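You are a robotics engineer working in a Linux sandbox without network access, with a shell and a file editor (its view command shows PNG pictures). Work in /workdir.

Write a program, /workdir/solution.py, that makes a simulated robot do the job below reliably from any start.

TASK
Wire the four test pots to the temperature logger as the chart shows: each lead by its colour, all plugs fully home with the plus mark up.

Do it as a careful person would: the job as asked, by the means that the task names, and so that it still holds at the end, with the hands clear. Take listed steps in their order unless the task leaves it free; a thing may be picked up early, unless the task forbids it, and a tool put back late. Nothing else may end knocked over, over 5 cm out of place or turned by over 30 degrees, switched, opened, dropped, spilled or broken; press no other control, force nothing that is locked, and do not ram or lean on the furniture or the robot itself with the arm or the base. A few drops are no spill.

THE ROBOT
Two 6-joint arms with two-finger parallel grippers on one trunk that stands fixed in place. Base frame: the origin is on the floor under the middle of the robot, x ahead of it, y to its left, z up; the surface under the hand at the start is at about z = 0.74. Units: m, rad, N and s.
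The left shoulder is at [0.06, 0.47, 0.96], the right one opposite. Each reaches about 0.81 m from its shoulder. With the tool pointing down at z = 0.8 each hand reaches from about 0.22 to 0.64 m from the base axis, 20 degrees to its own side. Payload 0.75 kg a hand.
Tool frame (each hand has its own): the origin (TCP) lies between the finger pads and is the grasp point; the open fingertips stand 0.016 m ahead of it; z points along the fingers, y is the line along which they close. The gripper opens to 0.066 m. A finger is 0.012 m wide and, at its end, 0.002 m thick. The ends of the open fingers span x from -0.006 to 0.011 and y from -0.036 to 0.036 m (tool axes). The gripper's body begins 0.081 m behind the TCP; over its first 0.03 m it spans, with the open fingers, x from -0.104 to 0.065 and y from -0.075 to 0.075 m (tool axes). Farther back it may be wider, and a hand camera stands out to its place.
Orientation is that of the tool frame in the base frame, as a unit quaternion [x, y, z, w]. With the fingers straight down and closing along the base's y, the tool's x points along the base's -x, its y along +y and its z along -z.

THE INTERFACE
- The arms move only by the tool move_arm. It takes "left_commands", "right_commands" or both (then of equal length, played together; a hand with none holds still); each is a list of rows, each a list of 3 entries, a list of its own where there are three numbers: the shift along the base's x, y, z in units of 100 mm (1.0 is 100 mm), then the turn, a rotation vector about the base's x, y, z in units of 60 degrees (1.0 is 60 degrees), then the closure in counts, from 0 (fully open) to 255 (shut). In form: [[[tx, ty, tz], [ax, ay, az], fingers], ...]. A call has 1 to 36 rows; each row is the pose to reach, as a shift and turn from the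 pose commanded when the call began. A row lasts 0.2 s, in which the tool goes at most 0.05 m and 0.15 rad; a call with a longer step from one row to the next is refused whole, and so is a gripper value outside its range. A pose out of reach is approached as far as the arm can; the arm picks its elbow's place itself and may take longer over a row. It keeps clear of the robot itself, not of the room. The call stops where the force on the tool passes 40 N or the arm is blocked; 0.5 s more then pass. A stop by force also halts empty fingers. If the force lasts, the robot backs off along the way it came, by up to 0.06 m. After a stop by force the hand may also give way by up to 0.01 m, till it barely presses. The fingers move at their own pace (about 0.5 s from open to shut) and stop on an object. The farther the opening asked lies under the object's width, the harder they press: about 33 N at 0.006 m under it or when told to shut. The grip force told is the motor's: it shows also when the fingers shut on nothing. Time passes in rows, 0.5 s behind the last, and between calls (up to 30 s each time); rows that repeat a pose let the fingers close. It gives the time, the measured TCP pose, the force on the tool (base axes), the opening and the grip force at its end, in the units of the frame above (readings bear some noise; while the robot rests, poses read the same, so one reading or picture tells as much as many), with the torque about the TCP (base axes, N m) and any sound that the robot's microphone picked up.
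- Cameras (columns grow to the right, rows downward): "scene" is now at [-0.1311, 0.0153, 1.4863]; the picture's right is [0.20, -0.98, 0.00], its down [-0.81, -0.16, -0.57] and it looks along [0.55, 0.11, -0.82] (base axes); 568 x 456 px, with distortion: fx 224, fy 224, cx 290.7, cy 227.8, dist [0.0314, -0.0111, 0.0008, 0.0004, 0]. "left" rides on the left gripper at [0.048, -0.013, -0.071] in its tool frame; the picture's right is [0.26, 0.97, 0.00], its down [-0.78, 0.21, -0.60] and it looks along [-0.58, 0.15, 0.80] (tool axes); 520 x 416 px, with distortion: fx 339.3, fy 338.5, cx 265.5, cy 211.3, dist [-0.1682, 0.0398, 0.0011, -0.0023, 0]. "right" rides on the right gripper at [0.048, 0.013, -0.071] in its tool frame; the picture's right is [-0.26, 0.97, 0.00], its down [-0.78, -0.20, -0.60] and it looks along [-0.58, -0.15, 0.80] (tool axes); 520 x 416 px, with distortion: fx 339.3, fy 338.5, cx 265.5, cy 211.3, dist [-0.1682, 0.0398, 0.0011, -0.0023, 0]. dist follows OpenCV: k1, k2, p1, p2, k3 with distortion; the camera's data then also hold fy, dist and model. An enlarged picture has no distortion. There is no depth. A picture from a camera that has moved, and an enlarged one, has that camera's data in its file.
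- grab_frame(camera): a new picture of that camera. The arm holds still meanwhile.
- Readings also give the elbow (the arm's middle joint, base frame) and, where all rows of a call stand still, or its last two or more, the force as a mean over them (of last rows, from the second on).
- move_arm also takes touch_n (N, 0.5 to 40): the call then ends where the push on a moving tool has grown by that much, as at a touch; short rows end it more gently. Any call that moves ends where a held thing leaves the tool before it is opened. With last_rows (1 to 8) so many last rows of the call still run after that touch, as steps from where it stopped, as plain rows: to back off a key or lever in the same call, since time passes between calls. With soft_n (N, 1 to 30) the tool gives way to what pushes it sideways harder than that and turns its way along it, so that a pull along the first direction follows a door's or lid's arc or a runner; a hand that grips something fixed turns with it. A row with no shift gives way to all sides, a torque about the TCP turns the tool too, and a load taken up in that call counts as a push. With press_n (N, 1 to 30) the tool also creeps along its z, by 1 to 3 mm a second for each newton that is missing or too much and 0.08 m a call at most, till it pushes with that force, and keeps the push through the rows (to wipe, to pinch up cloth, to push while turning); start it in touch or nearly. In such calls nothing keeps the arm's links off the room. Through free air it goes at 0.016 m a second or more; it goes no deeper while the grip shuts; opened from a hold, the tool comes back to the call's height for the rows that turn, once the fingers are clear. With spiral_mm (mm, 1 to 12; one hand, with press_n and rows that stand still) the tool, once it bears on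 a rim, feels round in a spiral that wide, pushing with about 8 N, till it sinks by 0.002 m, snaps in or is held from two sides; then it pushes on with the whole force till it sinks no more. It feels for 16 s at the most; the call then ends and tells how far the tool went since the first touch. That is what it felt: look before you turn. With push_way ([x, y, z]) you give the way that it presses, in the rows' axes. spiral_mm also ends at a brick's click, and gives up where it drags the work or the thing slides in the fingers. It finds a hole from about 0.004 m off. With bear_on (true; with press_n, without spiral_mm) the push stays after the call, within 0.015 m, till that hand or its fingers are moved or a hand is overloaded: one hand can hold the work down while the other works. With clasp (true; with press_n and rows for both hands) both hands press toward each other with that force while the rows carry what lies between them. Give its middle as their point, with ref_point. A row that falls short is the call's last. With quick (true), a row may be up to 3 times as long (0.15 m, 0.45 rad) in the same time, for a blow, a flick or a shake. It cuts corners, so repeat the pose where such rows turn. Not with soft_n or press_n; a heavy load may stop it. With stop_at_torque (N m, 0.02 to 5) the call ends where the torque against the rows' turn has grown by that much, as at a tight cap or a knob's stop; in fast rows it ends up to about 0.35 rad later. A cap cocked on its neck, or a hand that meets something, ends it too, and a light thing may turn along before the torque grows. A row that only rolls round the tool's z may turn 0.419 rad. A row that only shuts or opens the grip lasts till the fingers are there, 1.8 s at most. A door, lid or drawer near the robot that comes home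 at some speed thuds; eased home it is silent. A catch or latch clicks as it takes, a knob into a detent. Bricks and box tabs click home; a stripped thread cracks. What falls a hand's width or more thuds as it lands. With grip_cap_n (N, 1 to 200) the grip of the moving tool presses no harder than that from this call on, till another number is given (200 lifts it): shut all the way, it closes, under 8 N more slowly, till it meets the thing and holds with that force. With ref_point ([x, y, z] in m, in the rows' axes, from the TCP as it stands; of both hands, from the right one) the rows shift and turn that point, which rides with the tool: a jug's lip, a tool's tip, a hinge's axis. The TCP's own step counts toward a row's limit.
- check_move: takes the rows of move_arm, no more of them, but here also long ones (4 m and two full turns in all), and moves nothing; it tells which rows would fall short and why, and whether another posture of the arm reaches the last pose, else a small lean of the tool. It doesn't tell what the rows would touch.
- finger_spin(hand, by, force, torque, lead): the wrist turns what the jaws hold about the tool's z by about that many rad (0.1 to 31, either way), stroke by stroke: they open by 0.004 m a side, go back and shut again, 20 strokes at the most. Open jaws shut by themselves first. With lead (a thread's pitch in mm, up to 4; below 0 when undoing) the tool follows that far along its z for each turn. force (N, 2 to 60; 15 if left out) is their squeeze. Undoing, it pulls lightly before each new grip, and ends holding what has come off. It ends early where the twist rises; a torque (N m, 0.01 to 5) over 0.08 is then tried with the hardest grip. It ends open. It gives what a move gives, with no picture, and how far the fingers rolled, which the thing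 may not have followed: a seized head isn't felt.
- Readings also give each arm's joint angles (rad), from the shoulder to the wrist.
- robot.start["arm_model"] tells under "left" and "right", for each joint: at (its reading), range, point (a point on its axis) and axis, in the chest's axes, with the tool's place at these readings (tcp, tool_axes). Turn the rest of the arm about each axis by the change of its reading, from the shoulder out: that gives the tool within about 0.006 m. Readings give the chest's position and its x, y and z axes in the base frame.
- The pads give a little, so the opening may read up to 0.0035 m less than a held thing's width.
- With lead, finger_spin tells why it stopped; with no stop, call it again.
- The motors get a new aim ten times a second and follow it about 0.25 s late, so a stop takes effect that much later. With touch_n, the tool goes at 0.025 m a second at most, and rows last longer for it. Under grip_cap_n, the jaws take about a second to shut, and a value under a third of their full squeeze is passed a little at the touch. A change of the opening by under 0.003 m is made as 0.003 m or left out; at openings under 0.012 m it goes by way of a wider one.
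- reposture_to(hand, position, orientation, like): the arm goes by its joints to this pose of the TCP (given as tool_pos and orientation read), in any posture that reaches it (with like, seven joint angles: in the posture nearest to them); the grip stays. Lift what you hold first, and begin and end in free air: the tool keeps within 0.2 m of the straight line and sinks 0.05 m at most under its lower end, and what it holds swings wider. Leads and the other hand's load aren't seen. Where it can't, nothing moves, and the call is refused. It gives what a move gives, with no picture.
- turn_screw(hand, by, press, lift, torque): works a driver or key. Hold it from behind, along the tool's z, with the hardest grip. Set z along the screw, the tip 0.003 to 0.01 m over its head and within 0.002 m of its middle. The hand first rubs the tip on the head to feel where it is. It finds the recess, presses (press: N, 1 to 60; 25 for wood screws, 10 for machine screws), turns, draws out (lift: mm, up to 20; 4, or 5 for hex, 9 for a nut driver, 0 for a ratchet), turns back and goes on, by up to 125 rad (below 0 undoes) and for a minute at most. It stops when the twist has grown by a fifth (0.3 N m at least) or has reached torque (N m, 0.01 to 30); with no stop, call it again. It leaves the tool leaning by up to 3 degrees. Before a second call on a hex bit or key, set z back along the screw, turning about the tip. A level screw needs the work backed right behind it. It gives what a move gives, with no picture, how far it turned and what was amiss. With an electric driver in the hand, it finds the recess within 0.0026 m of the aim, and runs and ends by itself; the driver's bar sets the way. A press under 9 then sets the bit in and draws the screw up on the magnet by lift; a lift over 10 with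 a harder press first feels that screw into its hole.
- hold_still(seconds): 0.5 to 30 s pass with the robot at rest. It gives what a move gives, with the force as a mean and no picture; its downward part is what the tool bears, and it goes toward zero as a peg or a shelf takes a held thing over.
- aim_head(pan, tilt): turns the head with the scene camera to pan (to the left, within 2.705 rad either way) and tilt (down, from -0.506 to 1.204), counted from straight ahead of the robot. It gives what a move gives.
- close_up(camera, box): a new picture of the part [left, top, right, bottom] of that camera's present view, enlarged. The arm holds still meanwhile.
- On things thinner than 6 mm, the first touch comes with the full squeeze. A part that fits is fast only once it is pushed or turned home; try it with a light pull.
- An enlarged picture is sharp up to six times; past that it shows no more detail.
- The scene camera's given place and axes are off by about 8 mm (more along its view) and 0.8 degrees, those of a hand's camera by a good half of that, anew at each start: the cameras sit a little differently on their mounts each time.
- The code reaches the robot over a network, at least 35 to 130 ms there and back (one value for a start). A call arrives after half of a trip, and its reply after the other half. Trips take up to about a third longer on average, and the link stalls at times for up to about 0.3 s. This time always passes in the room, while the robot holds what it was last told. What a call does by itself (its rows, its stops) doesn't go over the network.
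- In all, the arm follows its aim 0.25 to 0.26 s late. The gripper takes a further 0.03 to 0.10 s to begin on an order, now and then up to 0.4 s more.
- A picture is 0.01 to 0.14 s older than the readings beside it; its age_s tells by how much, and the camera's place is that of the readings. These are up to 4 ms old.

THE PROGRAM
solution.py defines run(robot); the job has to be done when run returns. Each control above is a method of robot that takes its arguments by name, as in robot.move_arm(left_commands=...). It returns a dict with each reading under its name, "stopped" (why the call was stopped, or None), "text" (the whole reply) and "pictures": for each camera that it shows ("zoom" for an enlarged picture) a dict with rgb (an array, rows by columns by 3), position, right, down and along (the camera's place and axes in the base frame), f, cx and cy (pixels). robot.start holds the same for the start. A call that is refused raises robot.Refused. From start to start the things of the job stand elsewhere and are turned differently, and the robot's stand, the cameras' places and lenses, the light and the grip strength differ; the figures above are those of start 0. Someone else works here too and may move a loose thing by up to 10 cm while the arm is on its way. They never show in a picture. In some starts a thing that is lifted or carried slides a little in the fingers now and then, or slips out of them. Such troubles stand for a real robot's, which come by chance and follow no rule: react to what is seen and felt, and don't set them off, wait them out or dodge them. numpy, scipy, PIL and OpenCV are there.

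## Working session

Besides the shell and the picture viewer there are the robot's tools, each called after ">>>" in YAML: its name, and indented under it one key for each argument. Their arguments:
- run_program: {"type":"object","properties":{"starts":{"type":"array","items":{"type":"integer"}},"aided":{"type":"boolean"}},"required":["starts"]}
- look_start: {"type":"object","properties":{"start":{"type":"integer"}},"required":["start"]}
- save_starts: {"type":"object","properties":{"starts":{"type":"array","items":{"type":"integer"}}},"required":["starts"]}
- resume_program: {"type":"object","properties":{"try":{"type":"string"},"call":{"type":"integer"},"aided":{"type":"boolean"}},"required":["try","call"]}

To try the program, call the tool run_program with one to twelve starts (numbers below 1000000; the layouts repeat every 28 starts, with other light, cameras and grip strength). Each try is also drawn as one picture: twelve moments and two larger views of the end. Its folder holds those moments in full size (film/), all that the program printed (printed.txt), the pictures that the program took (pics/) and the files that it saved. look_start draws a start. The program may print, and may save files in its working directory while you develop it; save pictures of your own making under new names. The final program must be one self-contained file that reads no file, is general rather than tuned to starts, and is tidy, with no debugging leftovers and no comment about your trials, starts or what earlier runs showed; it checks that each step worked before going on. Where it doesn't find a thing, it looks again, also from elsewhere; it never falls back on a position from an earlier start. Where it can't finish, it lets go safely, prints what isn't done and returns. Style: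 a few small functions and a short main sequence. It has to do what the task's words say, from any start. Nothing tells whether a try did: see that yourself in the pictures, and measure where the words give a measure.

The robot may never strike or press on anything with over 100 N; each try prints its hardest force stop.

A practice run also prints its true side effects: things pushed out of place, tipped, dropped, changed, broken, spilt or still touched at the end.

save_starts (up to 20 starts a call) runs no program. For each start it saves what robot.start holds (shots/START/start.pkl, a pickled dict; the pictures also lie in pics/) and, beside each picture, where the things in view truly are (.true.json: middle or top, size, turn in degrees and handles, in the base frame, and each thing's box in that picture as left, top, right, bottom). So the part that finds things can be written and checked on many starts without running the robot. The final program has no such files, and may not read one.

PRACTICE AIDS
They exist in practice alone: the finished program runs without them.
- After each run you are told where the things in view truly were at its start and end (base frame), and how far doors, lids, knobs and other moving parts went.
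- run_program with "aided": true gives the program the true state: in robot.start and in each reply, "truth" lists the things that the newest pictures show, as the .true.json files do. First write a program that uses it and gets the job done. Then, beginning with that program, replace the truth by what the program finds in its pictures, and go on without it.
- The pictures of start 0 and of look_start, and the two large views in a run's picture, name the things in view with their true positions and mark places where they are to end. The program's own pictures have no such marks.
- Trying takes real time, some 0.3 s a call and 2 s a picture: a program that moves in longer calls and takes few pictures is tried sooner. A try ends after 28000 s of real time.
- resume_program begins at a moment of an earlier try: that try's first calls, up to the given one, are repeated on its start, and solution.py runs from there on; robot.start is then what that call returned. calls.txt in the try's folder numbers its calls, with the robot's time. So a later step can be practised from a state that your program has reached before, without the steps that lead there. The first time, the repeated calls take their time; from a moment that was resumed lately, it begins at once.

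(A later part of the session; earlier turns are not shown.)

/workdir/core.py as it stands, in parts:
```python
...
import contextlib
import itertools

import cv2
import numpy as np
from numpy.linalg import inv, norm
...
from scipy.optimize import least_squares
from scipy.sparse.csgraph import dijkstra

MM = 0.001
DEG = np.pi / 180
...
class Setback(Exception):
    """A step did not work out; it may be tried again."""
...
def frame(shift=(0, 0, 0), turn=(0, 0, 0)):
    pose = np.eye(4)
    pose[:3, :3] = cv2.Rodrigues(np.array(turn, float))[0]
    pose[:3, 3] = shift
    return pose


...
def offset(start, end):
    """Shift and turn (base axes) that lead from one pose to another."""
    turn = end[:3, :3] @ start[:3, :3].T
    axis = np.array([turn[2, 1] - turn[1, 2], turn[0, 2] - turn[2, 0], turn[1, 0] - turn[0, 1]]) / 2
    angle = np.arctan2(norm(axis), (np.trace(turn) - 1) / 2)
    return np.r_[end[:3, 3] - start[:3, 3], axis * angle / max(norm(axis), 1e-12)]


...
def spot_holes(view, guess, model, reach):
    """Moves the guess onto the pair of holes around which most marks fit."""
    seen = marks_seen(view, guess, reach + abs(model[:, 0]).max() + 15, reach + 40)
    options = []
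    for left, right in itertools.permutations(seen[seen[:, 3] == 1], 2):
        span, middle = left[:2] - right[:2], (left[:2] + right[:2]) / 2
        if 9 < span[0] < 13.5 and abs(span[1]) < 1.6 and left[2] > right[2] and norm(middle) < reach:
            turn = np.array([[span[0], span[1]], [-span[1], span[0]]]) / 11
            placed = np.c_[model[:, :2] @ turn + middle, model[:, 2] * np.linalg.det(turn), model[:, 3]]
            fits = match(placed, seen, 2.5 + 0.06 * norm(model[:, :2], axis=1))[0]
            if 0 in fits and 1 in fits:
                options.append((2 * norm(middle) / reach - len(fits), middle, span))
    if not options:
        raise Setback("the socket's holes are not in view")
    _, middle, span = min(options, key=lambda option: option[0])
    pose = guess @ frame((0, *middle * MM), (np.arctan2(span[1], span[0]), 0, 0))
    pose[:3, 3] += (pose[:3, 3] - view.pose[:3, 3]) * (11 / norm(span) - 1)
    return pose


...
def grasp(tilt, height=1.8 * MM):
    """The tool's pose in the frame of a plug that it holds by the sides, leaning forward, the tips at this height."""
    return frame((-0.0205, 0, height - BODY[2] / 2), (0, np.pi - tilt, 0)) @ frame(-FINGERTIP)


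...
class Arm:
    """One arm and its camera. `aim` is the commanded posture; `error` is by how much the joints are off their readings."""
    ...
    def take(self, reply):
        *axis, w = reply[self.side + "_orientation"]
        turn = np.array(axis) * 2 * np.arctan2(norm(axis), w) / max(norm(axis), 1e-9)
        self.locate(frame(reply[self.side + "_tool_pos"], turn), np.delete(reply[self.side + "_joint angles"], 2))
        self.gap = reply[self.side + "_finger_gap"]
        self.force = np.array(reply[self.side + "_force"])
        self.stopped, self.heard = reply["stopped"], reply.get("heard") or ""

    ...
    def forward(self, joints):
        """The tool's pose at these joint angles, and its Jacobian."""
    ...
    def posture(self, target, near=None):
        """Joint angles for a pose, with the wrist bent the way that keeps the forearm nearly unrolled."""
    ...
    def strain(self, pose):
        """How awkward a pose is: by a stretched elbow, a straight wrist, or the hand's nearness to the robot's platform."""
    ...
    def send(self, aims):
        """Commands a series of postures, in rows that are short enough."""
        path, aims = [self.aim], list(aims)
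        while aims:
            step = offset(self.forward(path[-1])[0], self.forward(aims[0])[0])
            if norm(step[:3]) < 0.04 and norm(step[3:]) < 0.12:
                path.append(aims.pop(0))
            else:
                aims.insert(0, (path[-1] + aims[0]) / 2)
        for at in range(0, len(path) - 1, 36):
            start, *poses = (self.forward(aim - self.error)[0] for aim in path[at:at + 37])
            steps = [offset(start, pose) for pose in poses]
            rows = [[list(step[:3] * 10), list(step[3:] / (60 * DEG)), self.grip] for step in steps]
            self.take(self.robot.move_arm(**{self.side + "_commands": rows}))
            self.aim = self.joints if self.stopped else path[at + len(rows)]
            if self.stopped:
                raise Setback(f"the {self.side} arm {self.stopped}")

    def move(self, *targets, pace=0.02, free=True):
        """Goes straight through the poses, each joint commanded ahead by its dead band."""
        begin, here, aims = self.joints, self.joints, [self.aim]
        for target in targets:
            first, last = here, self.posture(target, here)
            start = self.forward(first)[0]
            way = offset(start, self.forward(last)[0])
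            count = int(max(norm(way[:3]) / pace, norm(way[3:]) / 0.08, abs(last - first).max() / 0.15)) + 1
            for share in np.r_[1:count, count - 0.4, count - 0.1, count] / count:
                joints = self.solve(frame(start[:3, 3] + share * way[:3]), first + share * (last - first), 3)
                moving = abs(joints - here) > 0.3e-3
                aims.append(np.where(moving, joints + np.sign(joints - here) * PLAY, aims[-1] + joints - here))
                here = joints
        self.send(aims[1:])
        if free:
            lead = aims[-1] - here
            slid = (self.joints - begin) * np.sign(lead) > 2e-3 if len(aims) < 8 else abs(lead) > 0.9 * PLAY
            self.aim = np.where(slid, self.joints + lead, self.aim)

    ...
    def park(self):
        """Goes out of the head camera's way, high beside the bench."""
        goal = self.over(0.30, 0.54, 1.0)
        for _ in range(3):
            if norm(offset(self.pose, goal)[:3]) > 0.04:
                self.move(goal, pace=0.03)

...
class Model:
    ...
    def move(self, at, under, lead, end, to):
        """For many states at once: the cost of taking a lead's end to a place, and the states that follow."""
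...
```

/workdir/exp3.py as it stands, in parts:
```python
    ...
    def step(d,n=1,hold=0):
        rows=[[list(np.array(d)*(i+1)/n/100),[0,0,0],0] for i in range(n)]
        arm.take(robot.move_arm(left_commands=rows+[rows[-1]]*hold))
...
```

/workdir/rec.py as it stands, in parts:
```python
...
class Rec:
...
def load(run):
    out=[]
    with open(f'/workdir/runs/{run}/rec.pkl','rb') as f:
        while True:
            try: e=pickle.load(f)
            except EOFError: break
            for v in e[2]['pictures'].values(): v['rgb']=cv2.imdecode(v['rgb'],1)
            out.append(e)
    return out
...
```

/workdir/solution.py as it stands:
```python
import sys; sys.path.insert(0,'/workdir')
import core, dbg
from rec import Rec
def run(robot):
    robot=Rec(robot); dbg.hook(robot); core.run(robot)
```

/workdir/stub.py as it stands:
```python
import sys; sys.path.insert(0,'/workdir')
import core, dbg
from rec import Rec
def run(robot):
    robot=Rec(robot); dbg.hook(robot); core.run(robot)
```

```bash
cd /workdir && python - <<'E'
import re
s=open('core.py').read()
s=s.replace("import itertools\n\nimport cv2","import itertools\nimport re\n\nimport cv2")
s=s.replace("from scipy.sparse.csgraph import dijkstra\n","from scipy.sparse.csgraph import dijkstra\nfrom scipy.spatial.transform import Rotation\n")
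s=s.replace('''        *axis, w = reply[self.side + "_orientation"]
        turn = np.array(axis) * 2 * np.arctan2(norm(axis), w) / max(norm(axis), 1e-9)
''','''        turn = Rotation.from_quat(reply[self.side + "_orientation"]).as_rotvec()
''')
old=s[s.index("        for at in range(0, len(path) - 1, 36):"):s.index("    def move(self, *targets")]
new='''        while len(path) > 1:
            start, *poses = (self.forward(aim - self.error)[0] for aim in path[:37])
            steps = [offset(start, pose) for pose in poses]
            rows = [[list(step[:3] * 10), list(step[3:] / (60 * DEG)), self.grip] for step in steps]
            reply = self.robot.move_arm(**{self.side + "_commands": rows})
            self.take(reply)
            short = None if self.stopped else re.search(r"out of reach.*?row (\\d+)", reply["text"])
            path = path[min(int(short[1]) + 1, len(path) - 1) if short else len(rows):]
            if short:
                self.reposture(path[0])
            self.aim = self.joints if self.stopped else path[0]
            if self.stopped:
                raise Setback(f"the {self.side} arm {self.stopped}")

    def reposture(self, aim):
        """Goes a short way by the joints, which gets the wrist through its straight position."""
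        joints = aim - self.error
        pose = self.forward(joints)[0]
        try:
            self.take(self.robot.reposture_to(hand=self.side, position=list(pose[:3, 3]), like=list(np.insert(joints, 2, 0)),
                                              orientation=list(Rotation.from_matrix(pose[:3, :3]).as_quat())))
        except self.robot.Refused:
            self.stopped = "can't reach its goal"

'''
s=s.replace(old,new)
s=s.replace("9 < span[0] < 13.5","9 < span[0] < 14.5")
open('core.py','w').write(s)
E
cat > exp5.py <<'E'
import sys; sys.path.insert(0,'/workdir')
import core, numpy as np
from core import *
from rec import Rec
np.set_printoptions(precision=2,suppress=True,linewidth=200)
def run(robot):
    robot=Rec(robot); rng=np.random.default_rng(1)
    arms=[Arm(robot,s) for s in ('left','right')]
    for a in arms: a.park()
    r0=Arm.reposture
    def rep(self,aim):
        q,p,t=self.joints,self.pose,robot.last['time_s']
        r0(self,aim); print('  REP',q[2:],'->',self.joints[2:],'aim',aim[2:],'went',offset(p,self.pose)[:3]*1000,'miss',offset(self.forward(aim)[0],self.pose)[:3]*1000,'t',round(robot.last['time_s']-t,1),self.stopped)
        extra=[l for l in robot.last['text'].split('\n') if not l.startswith(('left','right','time','chest','head'))]
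        if extra: print('   ',extra)
    Arm.reposture=rep
    for a,sg in zip(arms,(1,-1)):
        for i in range(22):
            while True:
                plug=frame((rng.uniform(0.29,0.4),sg*rng.uniform(0.28,0.5),0.80),(0,0,sg*rng.uniform(-75,75)*DEG))
                T=plug@grasp(rng.uniform(10,42)*DEG)
                q=a.posture(T)
                if a.strain(T)<12 and (q[4]*a.joints[4]<0 or rng.random()<0.02): break
            q0=a.joints
            try: a.move(T,pace=0.03)
            except Setback as e: print('SETBACK',e)
            print(a.side,q0[2:],a.joints[2:],'want',q[2:],'miss',offset(T,a.pose)[:3]*1000)
        a.park()
E
cp exp5.py solution.py; python -c "import core"
```

```text
(no output)
```

>>> run_program:
  starts: [363]

```text
start 363: the program ran to its end; ended at 243 s after 84 calls; force stops 0; side effects: none; picture: runs/032_start363/film.png
truly, at the start (base frame, m): yellow lead middle [0.279, 0.213, 0.742]; yellow plug middle [0.387, 0.189, 0.746], turned -121.0 degrees; yellow plug middle [0.351, 0.129, 0.746], turned -121.0 degrees; green lead middle [0.326, -0.31, 0.742]; green plug middle [0.436, -0.291, 0.746], turned -99.0 degrees; green plug middle [0.426, -0.361, 0.746], turned -99.0 degrees; orange lead middle [0.235, 0.335, 0.74]; orange plug middle [0.331, 0.393, 0.746], turned -77.0 degrees; orange plug middle [0.345, 0.324, 0.747], turned -74.0 degrees; purple lead middle [0.333, 0.086, 0.742]; purple plug middle [0.442, 0.062, 0.746], turned -121.0 degrees; purple plug middle [0.406, 0.002, 0.746], turned -121.0 degrees
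truly, at the end (base frame, m): yellow lead middle [0.279, 0.213, 0.742]; yellow plug middle [0.387, 0.189, 0.746], turned -121.0 degrees; yellow plug middle [0.351, 0.129, 0.746], turned -121.0 degrees; green lead middle [0.326, -0.31, 0.742]; green plug middle [0.436, -0.291, 0.746], turned -99.0 degrees; green plug middle [0.426, -0.361, 0.746], turned -99.0 degrees; orange lead middle [0.235, 0.335, 0.74]; orange plug middle [0.331, 0.393, 0.746], turned -77.0 degrees; orange plug middle [0.345, 0.324, 0.747], turned -74.0 degrees; purple lead middle [0.333, 0.086, 0.742]; purple plug middle [0.442, 0.062, 0.746], turned -121.0 degrees; purple plug middle [0.406, 0.002, 0.746], turned -121.0 degrees
 2.36 -6.97] miss [-4.11 -0.61 -1.79] t 2.1 None
right [ 2.82 -0.11 -0.35  0.09] [ 2.42 -0.8   0.89  2.5 ] want [ 2.41 -0.8   0.89  2.5 ] miss [-3.5  -2.7  -4.07]
  REP [ 2.72 -0.45  0.01  0.56] -> [ 2.74 -1.2  -0.09  1.13] aim [ 2.74 -1.24 -0.1   1.16] went [-5.38  2.28 -4.97] miss [0.88 0.12 0.4 ] t 2.7 None
right [ 2.42 -0.8   0.89  2.5 ] [ 2.71 -1.43 -0.51  0.59] want [ 2.71 -1.43 -0.52  0.59] miss [-3.74 -1.45 -5.13]
right [ 2.71 -1.43 -0.51  0.59] [ 2.37 -0.59  0.7   1.96] want [ 2.39 -0.59  0.66  1.97] miss [ 0.22 -1.61 -0.79]
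  REP [ 2.63 -0.17  0.03  0.4 ] -> [ 2.66 -0.77 -0.12  0.76] aim [ 2.66 -0.79 -0.13  0.78] went [  5.   -19.81  -5.2 ] miss [1.48 0.32 0.89] t 2.0 None
right [ 2.37 -0.59  0.7   1.96] [ 2.68 -0.83 -0.34  0.45] want [ 2.67 -0.84 -0.35  0.46] miss [-3.99  1.09 -6.54]
right [ 2.68 -0.83 -0.34  0.45] [ 2.15 -0.48  0.93  2.28] want [ 2.17 -0.48  0.9   2.29] miss [ 0.27 -3.91 -0.66]
right [ 2.15 -0.48  0.93  2.28] [ 2.68  2.26  0.18 -2.46] want [ 2.71 -0.57 -0.21  0.39] miss [0.91 1.64 1.41]
right [ 2.68  2.26  0.18 -2.46] [ 2.49  1.65 -0.2  -1.31] want [ 2.49  1.69 -0.2  -1.35] miss [-0.91  0.33 -0.86]
  REP [ 2.52  1.63 -0.01 -1.  ] -> [ 2.52  1.15  0.11 -0.42] aim [ 2.51  1.14  0.11 -0.41] went [-8.71  3.1  -2.44] miss [-5.74 -1.7  -7.91] t 1.6 None
right [ 2.49  1.65 -0.2  -1.31] [ 2.09 -0.54  1.14  2.58] want [ 2.08 -0.54  1.14  2.58] miss [-2.47 -3.49 -6.16]
  REP [ 2.53  0.47  0.03 -0.07] -> [ 2.59 -0.24 -0.17  0.43] aim [ 2.59 -0.25 -0.18  0.44] went [ 6.3  -8.81 -5.81] miss [0.77 0.48 0.51] t 1.6 None
right [ 2.09 -0.54  1.14  2.58] [ 2.63 -0.19 -0.38  0.09] want [ 2.63 -0.21 -0.38  0.11] miss [-3.47 -1.94 -6.99]
right [ 2.63 -0.19 -0.38  0.09] [ 2.49 -0.43  0.49  1.23] want [ 2.5  -0.41  0.47  1.21] miss [-0.83  1.26  1.71]
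right [ 2.49 -0.43  0.49  1.23] [ 2.76  1.27 -0.11 -1.04] want [ 2.76  1.18 -0.13 -0.95] miss [-0.34  1.01  0.28]
right [ 2.76  1.27 -0.11 -1.04] [ 2.72 -0.87  0.24  1.33] want [ 2.72 -0.84  0.24  1.3 ] miss [1.51 0.04 0.7 ]
right [ 2.72 -0.87  0.24  1.33] [ 2.85 -1.07 -0.37  0.57] want [ 2.86 -1.01 -0.35  0.52] miss [-0.24  0.2  -0.09]
right [ 2.85 -1.07 -0.37  0.57] [ 2.32 -0.55  0.56  1.48] want [ 2.32 -0.54  0.54  1.47] miss [-0.75 -4.16 -2.82]
  REP [2.46 0.08 0.02 0.1 ] -> [ 2.5   0.01 -0.09  0.02] aim [ 2.5  -0.02 -0.09  0.05] went [ 2.6  -4.59 -6.6 ] miss [0.76 0.62 0.38] t 1.5 None
right [ 2.32 -0.55  0.56  1.48] [ 2.5  -0.01 -0.11  0.01] want [ 2.5  -0.   -0.11  0.  ] miss [-3.47 -2.46 -7.09]
```

```bash
cd /workdir && cp stub.py solution.py; cat runs/032_start363/printed.txt | cut -c1-190 | head -60; python - <<'E'
import rec
L=rec.load('032_start363')
for e in L:
    if e[0]=='reposture_to': print(e[2]['text']); break
print(L[0][2]['arm_model']['left']['range'])
E
```

```text
left [ 2.11  0.02  1.38 -0.31] [ 2.77 -1.46 -0.18  1.15] want [ 2.76 -1.47 -0.16  1.16] miss [-2.59 -3.08  0.71]
left [ 2.77 -1.46 -0.18  1.15] [ 2.82 -0.65  0.2   0.94] want [ 2.82 -0.64  0.19  0.93] miss [1.87 0.85 4.18]
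left [ 2.82 -0.65  0.2   0.94] [ 2.49  0.12  0.26 -0.22] want [ 2.49  0.14  0.25 -0.24] miss [-2.68 -0.49 -5.68]
  REP [ 2.63 -0.06  0.02 -0.26] -> [ 2.73 -0.53 -0.15  0.04] aim [ 2.73 -0.55 -0.15  0.06] went [-16.6  -10.51  -6.1 ] miss [-2.55  0.43 -6.6 ] t 2.0 None
left [ 2.49  0.12  0.26 -0.22] [ 2.8  -1.35 -0.63  0.38] want [ 2.79 -1.35 -0.64  0.38] miss [-4.54 -0.59 -4.67]
  REP [ 2.74 -0.51 -0.03 -0.37] -> [ 2.68  0.06  0.11 -0.89] aim [ 2.67  0.06  0.12 -0.89] went [-5.9  -7.11 -7.51] miss [-4.38  3.29 -2.05] t 1.7 None
left [ 2.8  -1.35 -0.63  0.38] [ 2.54  0.6   0.42 -1.38] want [ 2.54  0.61  0.42 -1.39] miss [-4.95  1.42 -5.33]
  REP [ 2.67  0.7   0.01 -0.79] -> [ 2.69  0.99 -0.08 -0.91] aim [ 2.69  1.07 -0.08 -0.99] went [-2.    3.25 -7.81] miss [ 2.11 -1.21  0.9 ] t 1.2 None
left [ 2.54  0.6   0.42 -1.38] [ 2.65  1.43 -0.47 -0.67] want [ 2.65  1.44 -0.48 -0.68] miss [-4.6   3.07 -6.55]
left [ 2.65  1.43 -0.47 -0.67] [ 2.51 -0.43  0.22  0.69] want [ 2.51 -0.5   0.22  0.75] miss [-0.98 -0.65 -1.  ]
left [ 2.51 -0.43  0.22  0.69] [ 2.6  -0.91 -0.32  0.55] want [ 2.61 -0.88 -0.31  0.52] miss [ 2.48 -1.78  1.36]
  REP [ 2.66 -0.63 -0.02  0.04] -> [ 2.66 -0.23  0.06 -0.42] aim [ 2.66 -0.    0.06 -0.65] went [-12.89   8.61  -5.78] miss [-6.58  0.   -8.48] t 1.6 None
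left [ 2.6  -0.91 -0.32  0.55] [ 2.7   0.88  0.43 -1.83] want [ 2.71  0.89  0.44 -1.84] miss [-2.5  -1.15 -4.35]
left [ 2.7   0.88  0.43 -1.83] [ 2.85  1.08 -0.46 -0.47] want [ 2.85  1.02 -0.46 -0.41] miss [-0.75  2.6  -0.53]
left [ 2.85  1.08 -0.46 -0.47] [ 2.41  0.51  0.61 -1.68] want [ 2.42  0.5   0.58 -1.67] miss [-2.03 -1.56 -1.42]
  REP [ 2.7   0.53  0.04 -0.65] -> [ 2.74  0.93 -0.05 -0.9 ] aim [ 2.74  1.11 -0.05 -1.07] went [-6.    2.11 -2.82] miss [-0.85 -0.34 -2.9 ] t 2.0 None
left [ 2.41  0.51  0.61 -1.68] [ 2.71  1.71 -0.7  -0.48] want [ 2.7   1.71 -0.71 -0.48] miss [-4.47  1.64 -4.5 ]
left [ 2.71  1.71 -0.7  -0.48] [ 2.64  0.75  0.42 -1.54] want [ 2.65  0.77  0.39 -1.57] miss [-0.41 -1.75 -0.9 ]
left [ 2.64  0.75  0.42 -1.54] [ 2.82 -0.12 -0.47  0.02] want [ 2.83 -0.15 -0.47  0.06] miss [1.7  1.25 0.09]
  REP [ 2.74 -0.2  -0.03 -0.35] -> [ 2.7   0.17  0.11 -0.88] aim [ 2.69  0.2   0.12 -0.91] went [-5.4   8.41 -3.  ] miss [-7.35  0.75 -6.72] t 1.5 None
left [ 2.82 -0.12 -0.47  0.02] [ 2.56  0.43  0.54 -1.57] want [ 2.55  0.42  0.54 -1.57] miss [-5.11 -0.58 -5.09]
  REP [ 2.69  0.11  0.02 -0.33] -> [ 2.71  0.68 -0.09 -0.73] aim [ 2.71  0.8  -0.09 -0.85] went [ 1.   -2.51 -4.59] miss [ 1.66 -0.25  0.72] t 2.4 None
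left [ 2.56  0.43  0.54 -1.57] [ 2.7   0.99 -0.4  -0.49] want [ 2.7   0.98 -0.4  -0.49] miss [-4.57  1.64 -6.33]
left [ 2.7   0.99 -0.4  -0.49] [ 2.5  -0.25  0.37  0.6 ] want [ 2.5  -0.26  0.37  0.62] miss [ 1.25  2.07 -0.06]
left [ 2.5  -0.25  0.37  0.6 ] [ 2.63 -1.17 -0.3   0.77] want [ 2.63 -1.13 -0.28  0.73] miss [-1.69 -0.96 -0.39]
left [ 2.63 -1.17 -0.3   0.77] [ 2.52 -0.5   0.26  0.76] want [ 2.52 -0.46  0.24  0.74] miss [ 0.73  0.81 -0.11]
left [ 2.52 -0.5   0.26  0.76] [ 2.67  0.06 -0.36 -0.01] want [ 2.67  0.08 -0.36 -0.04] miss [ 0.46 -3.26  0.35]
  REP [ 2.59  0.16 -0.01 -0.55] -> [ 2.55  0.34  0.12 -0.88] aim [ 2.54  0.36  0.12 -0.89] went [-1.01 19.63 -7.88] miss [-5.39  0.4  -2.33] t 1.7 None
left [ 2.67  0.06 -0.36 -0.01] [ 2.2   0.84  0.9  -2.34] want [ 2.2   0.85  0.9  -2.35] miss [-4.4  -2.6  -7.26]
  REP [ 2.56  0.64  0.04 -0.67] -> [ 2.58  1.33 -0.06 -1.2 ] aim [ 2.58  1.53 -0.06 -1.39] went [-2.2  -6.7  -0.69] miss [-1.37  0.34 -3.71] t 2.2 None
left [ 2.2   0.84  0.9  -2.34] [ 2.54  1.77 -0.4  -1.04] want [ 2.54  1.77 -0.4  -1.05] miss [-5.31  0.91 -6.98]
  REP [ 2.85  0.28  0.05 -0.48] -> [ 2.88 -0.25 -0.24  0.08] aim [ 2.89 -0.27 -0.24  0.1 ] went [ -1.2   17.59 -35.3 ] miss [ 1.14 -1.36  1.14] t 1.7 None
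right [ 2.11  0.02  1.39 -0.31] [ 2.89 -0.31 -0.38  0.14] want [ 2.88 -0.3  -0.39  0.13] miss [-3.98  0.55 -4.23]
  REP [ 2.71 -0.06 -0.01  0.38] -> [ 2.64 -0.48  0.12  0.99] aim [ 2.63 -0.47  0.13  0.98] went [ 3.9   1.31 -3.7 ] miss [-4.3  -1.4  -1.95] t 1.6 None
right [ 2.89 -0.31 -0.38  0.14] [ 2.15 -0.73  0.94  2.33] want [ 2.15 -0.73  0.94  2.33] miss [-3.93 -1.76 -6.89]
  REP [ 2.57 -0.21  0.06  0.3 ] -> [ 2.62 -1.23 -0.1   1.13] aim [ 2.62 -1.24 -0.1   1.14] went [-2.9 -9.3 -1.1] miss [-0.71  0.23 -3.22] t 2.3 None
right [ 2.15 -0.73  0.94  2.33] [ 2.62 -1.49 -0.61  0.55] want [ 2.61 -1.49 -0.62  0.55] miss [-4.11  1.42 -6.19]
right [ 2.62 -1.49 -0.61  0.55] [ 2.5  -0.21  0.18  0.24] want [ 2.5  -0.14  0.17  0.19] miss [-1.23 -3.77 -1.34]
right [ 2.5  -0.21  0.18  0.24] [ 2.71 -1.64 -0.6   0.64] want [ 2.71 -1.64 -0.58  0.61] miss [1.47 4.8  2.16]
right [ 2.71 -1.64 -0.6   0.64] [ 2.44 -1.23  0.63  2.24] want [ 2.44 -1.26  0.61  2.29] miss [ 0.13 -5.66 -1.26]
right [ 2.44 -1.23  0.63  2.24] [ 2.82 -0.11 -0.35  0.09] want [ 2.82 -0.04 -0.38  0.02] miss [-0.4   2.53  1.39]
  REP [ 2.72  0.23 -0.01  0.22] -> [ 2.66 -0.37  0.16  1.06] aim [ 2.65 -0.4   0.17  1.09] went [-8.61  2.36 -6.97] miss [-4.11 -0.61 -1.79] t 2.1 None
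right [ 2.82 -0.11 -0.35  0.09] [ 2.42 -0.8   0.89  2.5 ] want [ 2.41 -0.8   0.89  2.5 ] miss [-3.5  -2.7  -4.07]
  REP [ 2.72 -0.45  0.01  0.56] -> [ 2.74 -1.2  -0.09  1.13] aim [ 2.74 -1.24 -0.1   1.16] went [-5.38  2.28 -4.97] miss [0.88 0.12 0.4 ] t 2.7 None
right [ 2.42 -0.8   0.89  2.5 ] [ 2.71 -1.43 -0.51  0.59] want [ 2.71 -1.43 -0.52  0.59] miss [-3.74 -1.45 -5.13]
right [ 2.71 -1.43 -0.51  0.59] [ 2.37 -0.59  0.7   1.96] want [ 2.39 -0.59  0.66  1.97] miss [ 0.22 -1.61 -0.79]
  REP [ 2.63 -0.17  0.03  0.4 ] -> [ 2.66 -0.77 -0.12  0.76] aim [ 2.66 -0.79 -0.13  0.78] went [  5.   -19.81  -5.2 ] miss [1.48 0.32 0.89] t 2.0 None
right [ 2.37 -0.59  0.7   1.96] [ 2.68 -0.83 -0.34  0.45] want [ 2.67 -0.84 -0.35  0.46] miss [-3.99  1.09 -6.54]
right [ 2.68 -0.83 -0.34  0.45] [ 2.15 -0.48  0.93  2.28] want [ 2.17 -0.48  0.9   2.29] miss [ 0.27 -3.91 -0.66]
right [ 2.15 -0.48  0.93  2.28] [ 2.68  2.26  0.18 -2.46] want [ 2.71 -0.57 -0.21  0.39] miss [0.91 1.64 1.41]
right [ 2.68  2.26  0.18 -2.46] [ 2.49  1.65 -0.2  -1.31] want [ 2.49  1.69 -0.2  -1.35] miss [-0.91  0.33 -0.86]
  REP [ 2.52  1.63 -0.01 -1.  ] -> [ 2.52  1.15  0.11 -0.42] aim [ 2.51  1.14  0.11 -0.41] went [-8.71  3.1  -2.44] miss [-5.74 -1.7  -7.91] t 1.6 None
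right [ 2.49  1.65 -0.2  -1.31] [ 2.09 -0.54  1.14  2.58] want [ 2.08 -0.54  1.14  2.58] miss [-2.47 -3.49 -6.16]
  REP [ 2.53  0.47  0.03 -0.07] -> [ 2.59 -0.24 -0.17  0.43] aim [ 2.59 -0.25 -0.18  0.44] went [ 6.3  -8.81 -5.81] miss [0.77 0.48 0.51] t 1.6 None
right [ 2.09 -0.54  1.14  2.58] [ 2.63 -0.19 -0.38  0.09] want [ 2.63 -0.21 -0.38  0.11] miss [-3.47 -1.94 -6.99]
right [ 2.63 -0.19 -0.38  0.09] [ 2.49 -0.43  0.49  1.23] want [ 2.5  -0.41  0.47  1.21] miss [-0.83  1.26  1.71]
right [ 2.49 -0.43  0.49  1.23] [ 2.76  1.27 -0.11 -1.04] want [ 2.76  1.18 -0.13 -0.95] miss [-0.34  1.01  0.28]
right [ 2.76  1.27 -0.11 -1.04] [ 2.72 -0.87  0.24  1.33] want [ 2.72 -0.84  0.24  1.3 ] miss [1.51 0.04 0.7 ]
right [ 2.72 -0.87  0.24  1.33] [ 2.85 -1.07 -0.37  0.57] want [ 2.86 -1.01 -0.35  0.52] miss [-0.24  0.2  -0.09]
right [ 2.85 -1.07 -0.37  0.57] [ 2.32 -0.55  0.56  1.48] want [ 2.32 -0.54  0.54  1.47] miss [-0.75 -4.16 -2.82]
time_s: 20.9
left_tool_pos: [0.3392, 0.4483, 0.8085]
left_orientation: [0.252, 0.932, 0.023, 0.259]
left_force: [8.2, -0.5, -4.5]
left_wrist_torque: [0.12, 0.2, 0.1]
left_finger_gap: 0.0661
left_grasp_force: 0.0
left_joint angles: [0.023, 0.021, 0.0, 2.726, -0.555, -0.147, 0.063]
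left_elbow: [0.1258, 0.4691, 1.2591]
right_tool_pos: [0.3004, -0.5407, 1.0046]
right_orientation: [0.0, 1.0, 0.011, -0.003]
right_force: [-2.5, 2.1, -0.4]
right_wrist_torque: [0.11, 0.12, -0.01]
right_finger_gap: 0.0661
right_grasp_force: 0.0
right_joint angles: [-0.302, -0.332, 0.0, 2.1, 0.021, 1.386, -0.307]
right_elbow: [0.0207, -0.4579, 1.2631]
chest position: [0.0001, -0.0, 0.96]
chest axes: [[1.0, 0.0, 0.0], [0.0, 1.0, 0.0], [0.0, 0.0, 1.0]]
head pan, tilt: [0.14, 1.033]
[[-3.05433, 3.05433], [-1.81514, 1.22173], [0.0, 0.0], [0.03491, 3.10669], [-3.05433, 3.05433], [-1.8326, 2.19911], [-3.05433, 3.05433]]
```

```bash
cd /workdir && grep -n "free" core.py; awk 'length>120 {print NR": "length}' core.py | wc -l; awk 'length>120 {print NR": "$0}' core.py; cat t28.py; python -m pyflakes core.py 2>&1 | head; python --version
```

```text
554:    def move(self, *targets, pace=0.02, free=True):
568:        if free:
26
148:         self.pose = from_axes(*(picture[key] for key in ("right", "down", "along", "position"))) if pose is None else pose
361:     rays = points[:, None] + np.arange(-reach, reach, 0.25)[:, None] * normals[np.searchsorted(along, stations) - 1, None]
449:     """One arm and its camera. `aim` is the commanded posture; `error` is by how much the joints are off their readings."""
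510:         """How awkward a pose is: by a stretched elbow, a straight wrist, or the hand's nearness to the robot's platform."""
519:         return (max(reach - 0.54, 0) / 0.02) ** 2 + (max(0.36 - bend, 0) / 0.08) ** 2 + (max(0.035 - room, 0) / 0.012) ** 2
549:             self.take(self.robot.reposture_to(hand=self.side, position=list(pose[:3, 3]), like=list(np.insert(joints, 2, 0)),
616:             step = spread @ np.linalg.pinv(self.forward(self.joints)[1][3:] @ spread) @ offset(self.pose @ in_tool, true)[3:]
693:         return sum(cv2.matchTemplate(labels[name], piece, cv2.TM_CCOEFF_NORMED).max() for name, piece in zip(names, prints))
761:         return sorted(spot_plugs(self.show, self.grid, colour, np.arange(0, 360, 10) * DEG)[:count], key=lambda plug: -plug[1, 3])
789:         first, last = (np.linspace(front, tail, int(TAIL / GRID)).round().astype(int) for front, tail in zip(fronts, tails))
869:     put_down(arm, row @ frame((min(plug[0, 3], -0.075), plug[1, 3], BODY[2] / 2 - SOCKET_HEIGHT), (0, 0, yaw(plug))), row)
964:     """A lead's sockets and plugs from left to right; `home` and `loose` tell which ends are done and which can be taken."""
980:         self.ends = [plugs.get(end, goal @ frame((-0.006 * (end in self.stuck), 0, 0))) for end, goal in enumerate(self.goals)]
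1028:         self.room = np.transpose([np.min([(abs(points - point) - widths).min(1) for point in grip], 0) for grip in grips])
1046:         return sum((parts(*piece, *pieces) & parts(*pieces, *piece)).sum(1) for piece in itertools.pairwise(self.points[shape]))
1065:         self.start = np.array([[2 * index + end + 8 * (end in lead.loose) for end in (0, 1)] for index, lead in enumerate(leads)])
1067:         self.kinds = np.r_[[0] * 8, [1] * 8, 2 + (places[16:, 1] + 0.45) // 0.08 * 2 + (places[16:, 0] > 0.335)].astype(int)
1069:         allowed = (self.apart > 0.055) & (self.apart < SPAN) & (leftward > 0.025 + 0.03 * (self.loose[:, None] & self.loose))
1072:         self.stretch = np.where(allowed, (np.maximum(self.apart - 0.22, 0) / 0.13) ** 2 * (self.loose[:, None] | self.loose), np.inf)
1082:         """Works out a lead's shape for each allowed pair of places; those that are seen on the table are taken as they are."""
1114:         was, partner, before, side = at[:, lead, end], at[:, lead, 1 - end], self.shape[at[..., 0], at[..., 1]], self.shapes.side
1125:             unhooks = below & above & self.lifters[was, other] & (theirs == self.now[other]) & self.crosses_once[other][shape]
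1203:         strains = [[[arm.strain(arm.shift @ tool) + self.bench.clash(tool) / MM for tool in row] for arm in self.arms] for row in tools]
1207:         """Notes which lead lies under which; gives for each place the leads from which the plug there can be unhooked."""
1219:         """The first move of the best plan: a lead, its end, a spot or None for the socket, and the strains by arm and tilt."""
1220:         poses = [pose for lead in self.leads for pose in lead.goals] + [pose for lead in self.leads for pose in lead.ends]
# first plan for saved surveys
import pickle,sys,time,core
from core import *
CHART={"yellow": ("pot 1", "CH 3"), "green": ("pot 2", "CH 1"), "orange": ("pot 3", "CH 4"), "purple": ("pot 4", "CH 2")}
R=type('R',(),{})(); R.start=pickle.load(open(f'shots/0/start.pkl','rb'))
arms=[Arm(R,s) for s in ('left','right')]
def planner_of(item):
    tag,row,tiles=item
    b=Bench.__new__(Bench); b.row=row; b.chart=CHART; b.tiles=[]
    for t in tiles:
        v=View.__new__(View); v.__dict__.update(t); b.tiles.append(v)
    b.sockets={n:row@frame((0,y,0)) for n,y in ROW.items()}
    b.grid=table_grid((0.18,row[0,3]+0.06),(-0.6,0.7),GRID); b.read_map()
    p=Planner(arms,b)
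    for l in p.leads: l.home={0,1}; l.ok=l.find(b)
    return p
def unders(p,u): return ','.join(f'{p.leads[a].colour[0]}<{p.leads[b].colour[0]}' for a,b in np.argwhere(u))
def plan_text(p):
    s=p.model; at,u=s.start[None],p.under[None]; o=[]; tot=0
    for l,e,to in p.plan:
        c,at,u=s.move(at,u,l,e,np.array([to])); q=p.poses[to]; tot+=c[0]
        o.append(f"{p.leads[l].colour[0]}{'LR'[e]}>"+('*' if to<8 else f'{q[0,3]*100:.0f},{q[1,3]*100:.0f}')+(f'({c[0]:.1f})' if c[0]>3 else ''))
    return f'c{tot:.1f} '+' '.join(o)
if __name__=='__main__':
    S=pickle.load(open('set.pkl','rb'))
    for k in map(int,sys.argv[1:]):
        t0=time.time(); p=planner_of(S[k]); t1=time.time(); p.next_move()
        lif=[f"{p.leads[(i-8)//2].colour[0]}{'LR'[i%2]}" for i,b in np.argwhere(p.model.lifters) if p.under[(i-8)//2,b]]
        print(S[k][0],f'[{unders(p,p.under)}]',*lif,f'n{len(p.plan)}',plan_text(p),f'{t1-t0:.0f}+{time.time()-t1:.0f}s',flush=True)
python3.13: No module named pyflakes
Python 3.13.15
```

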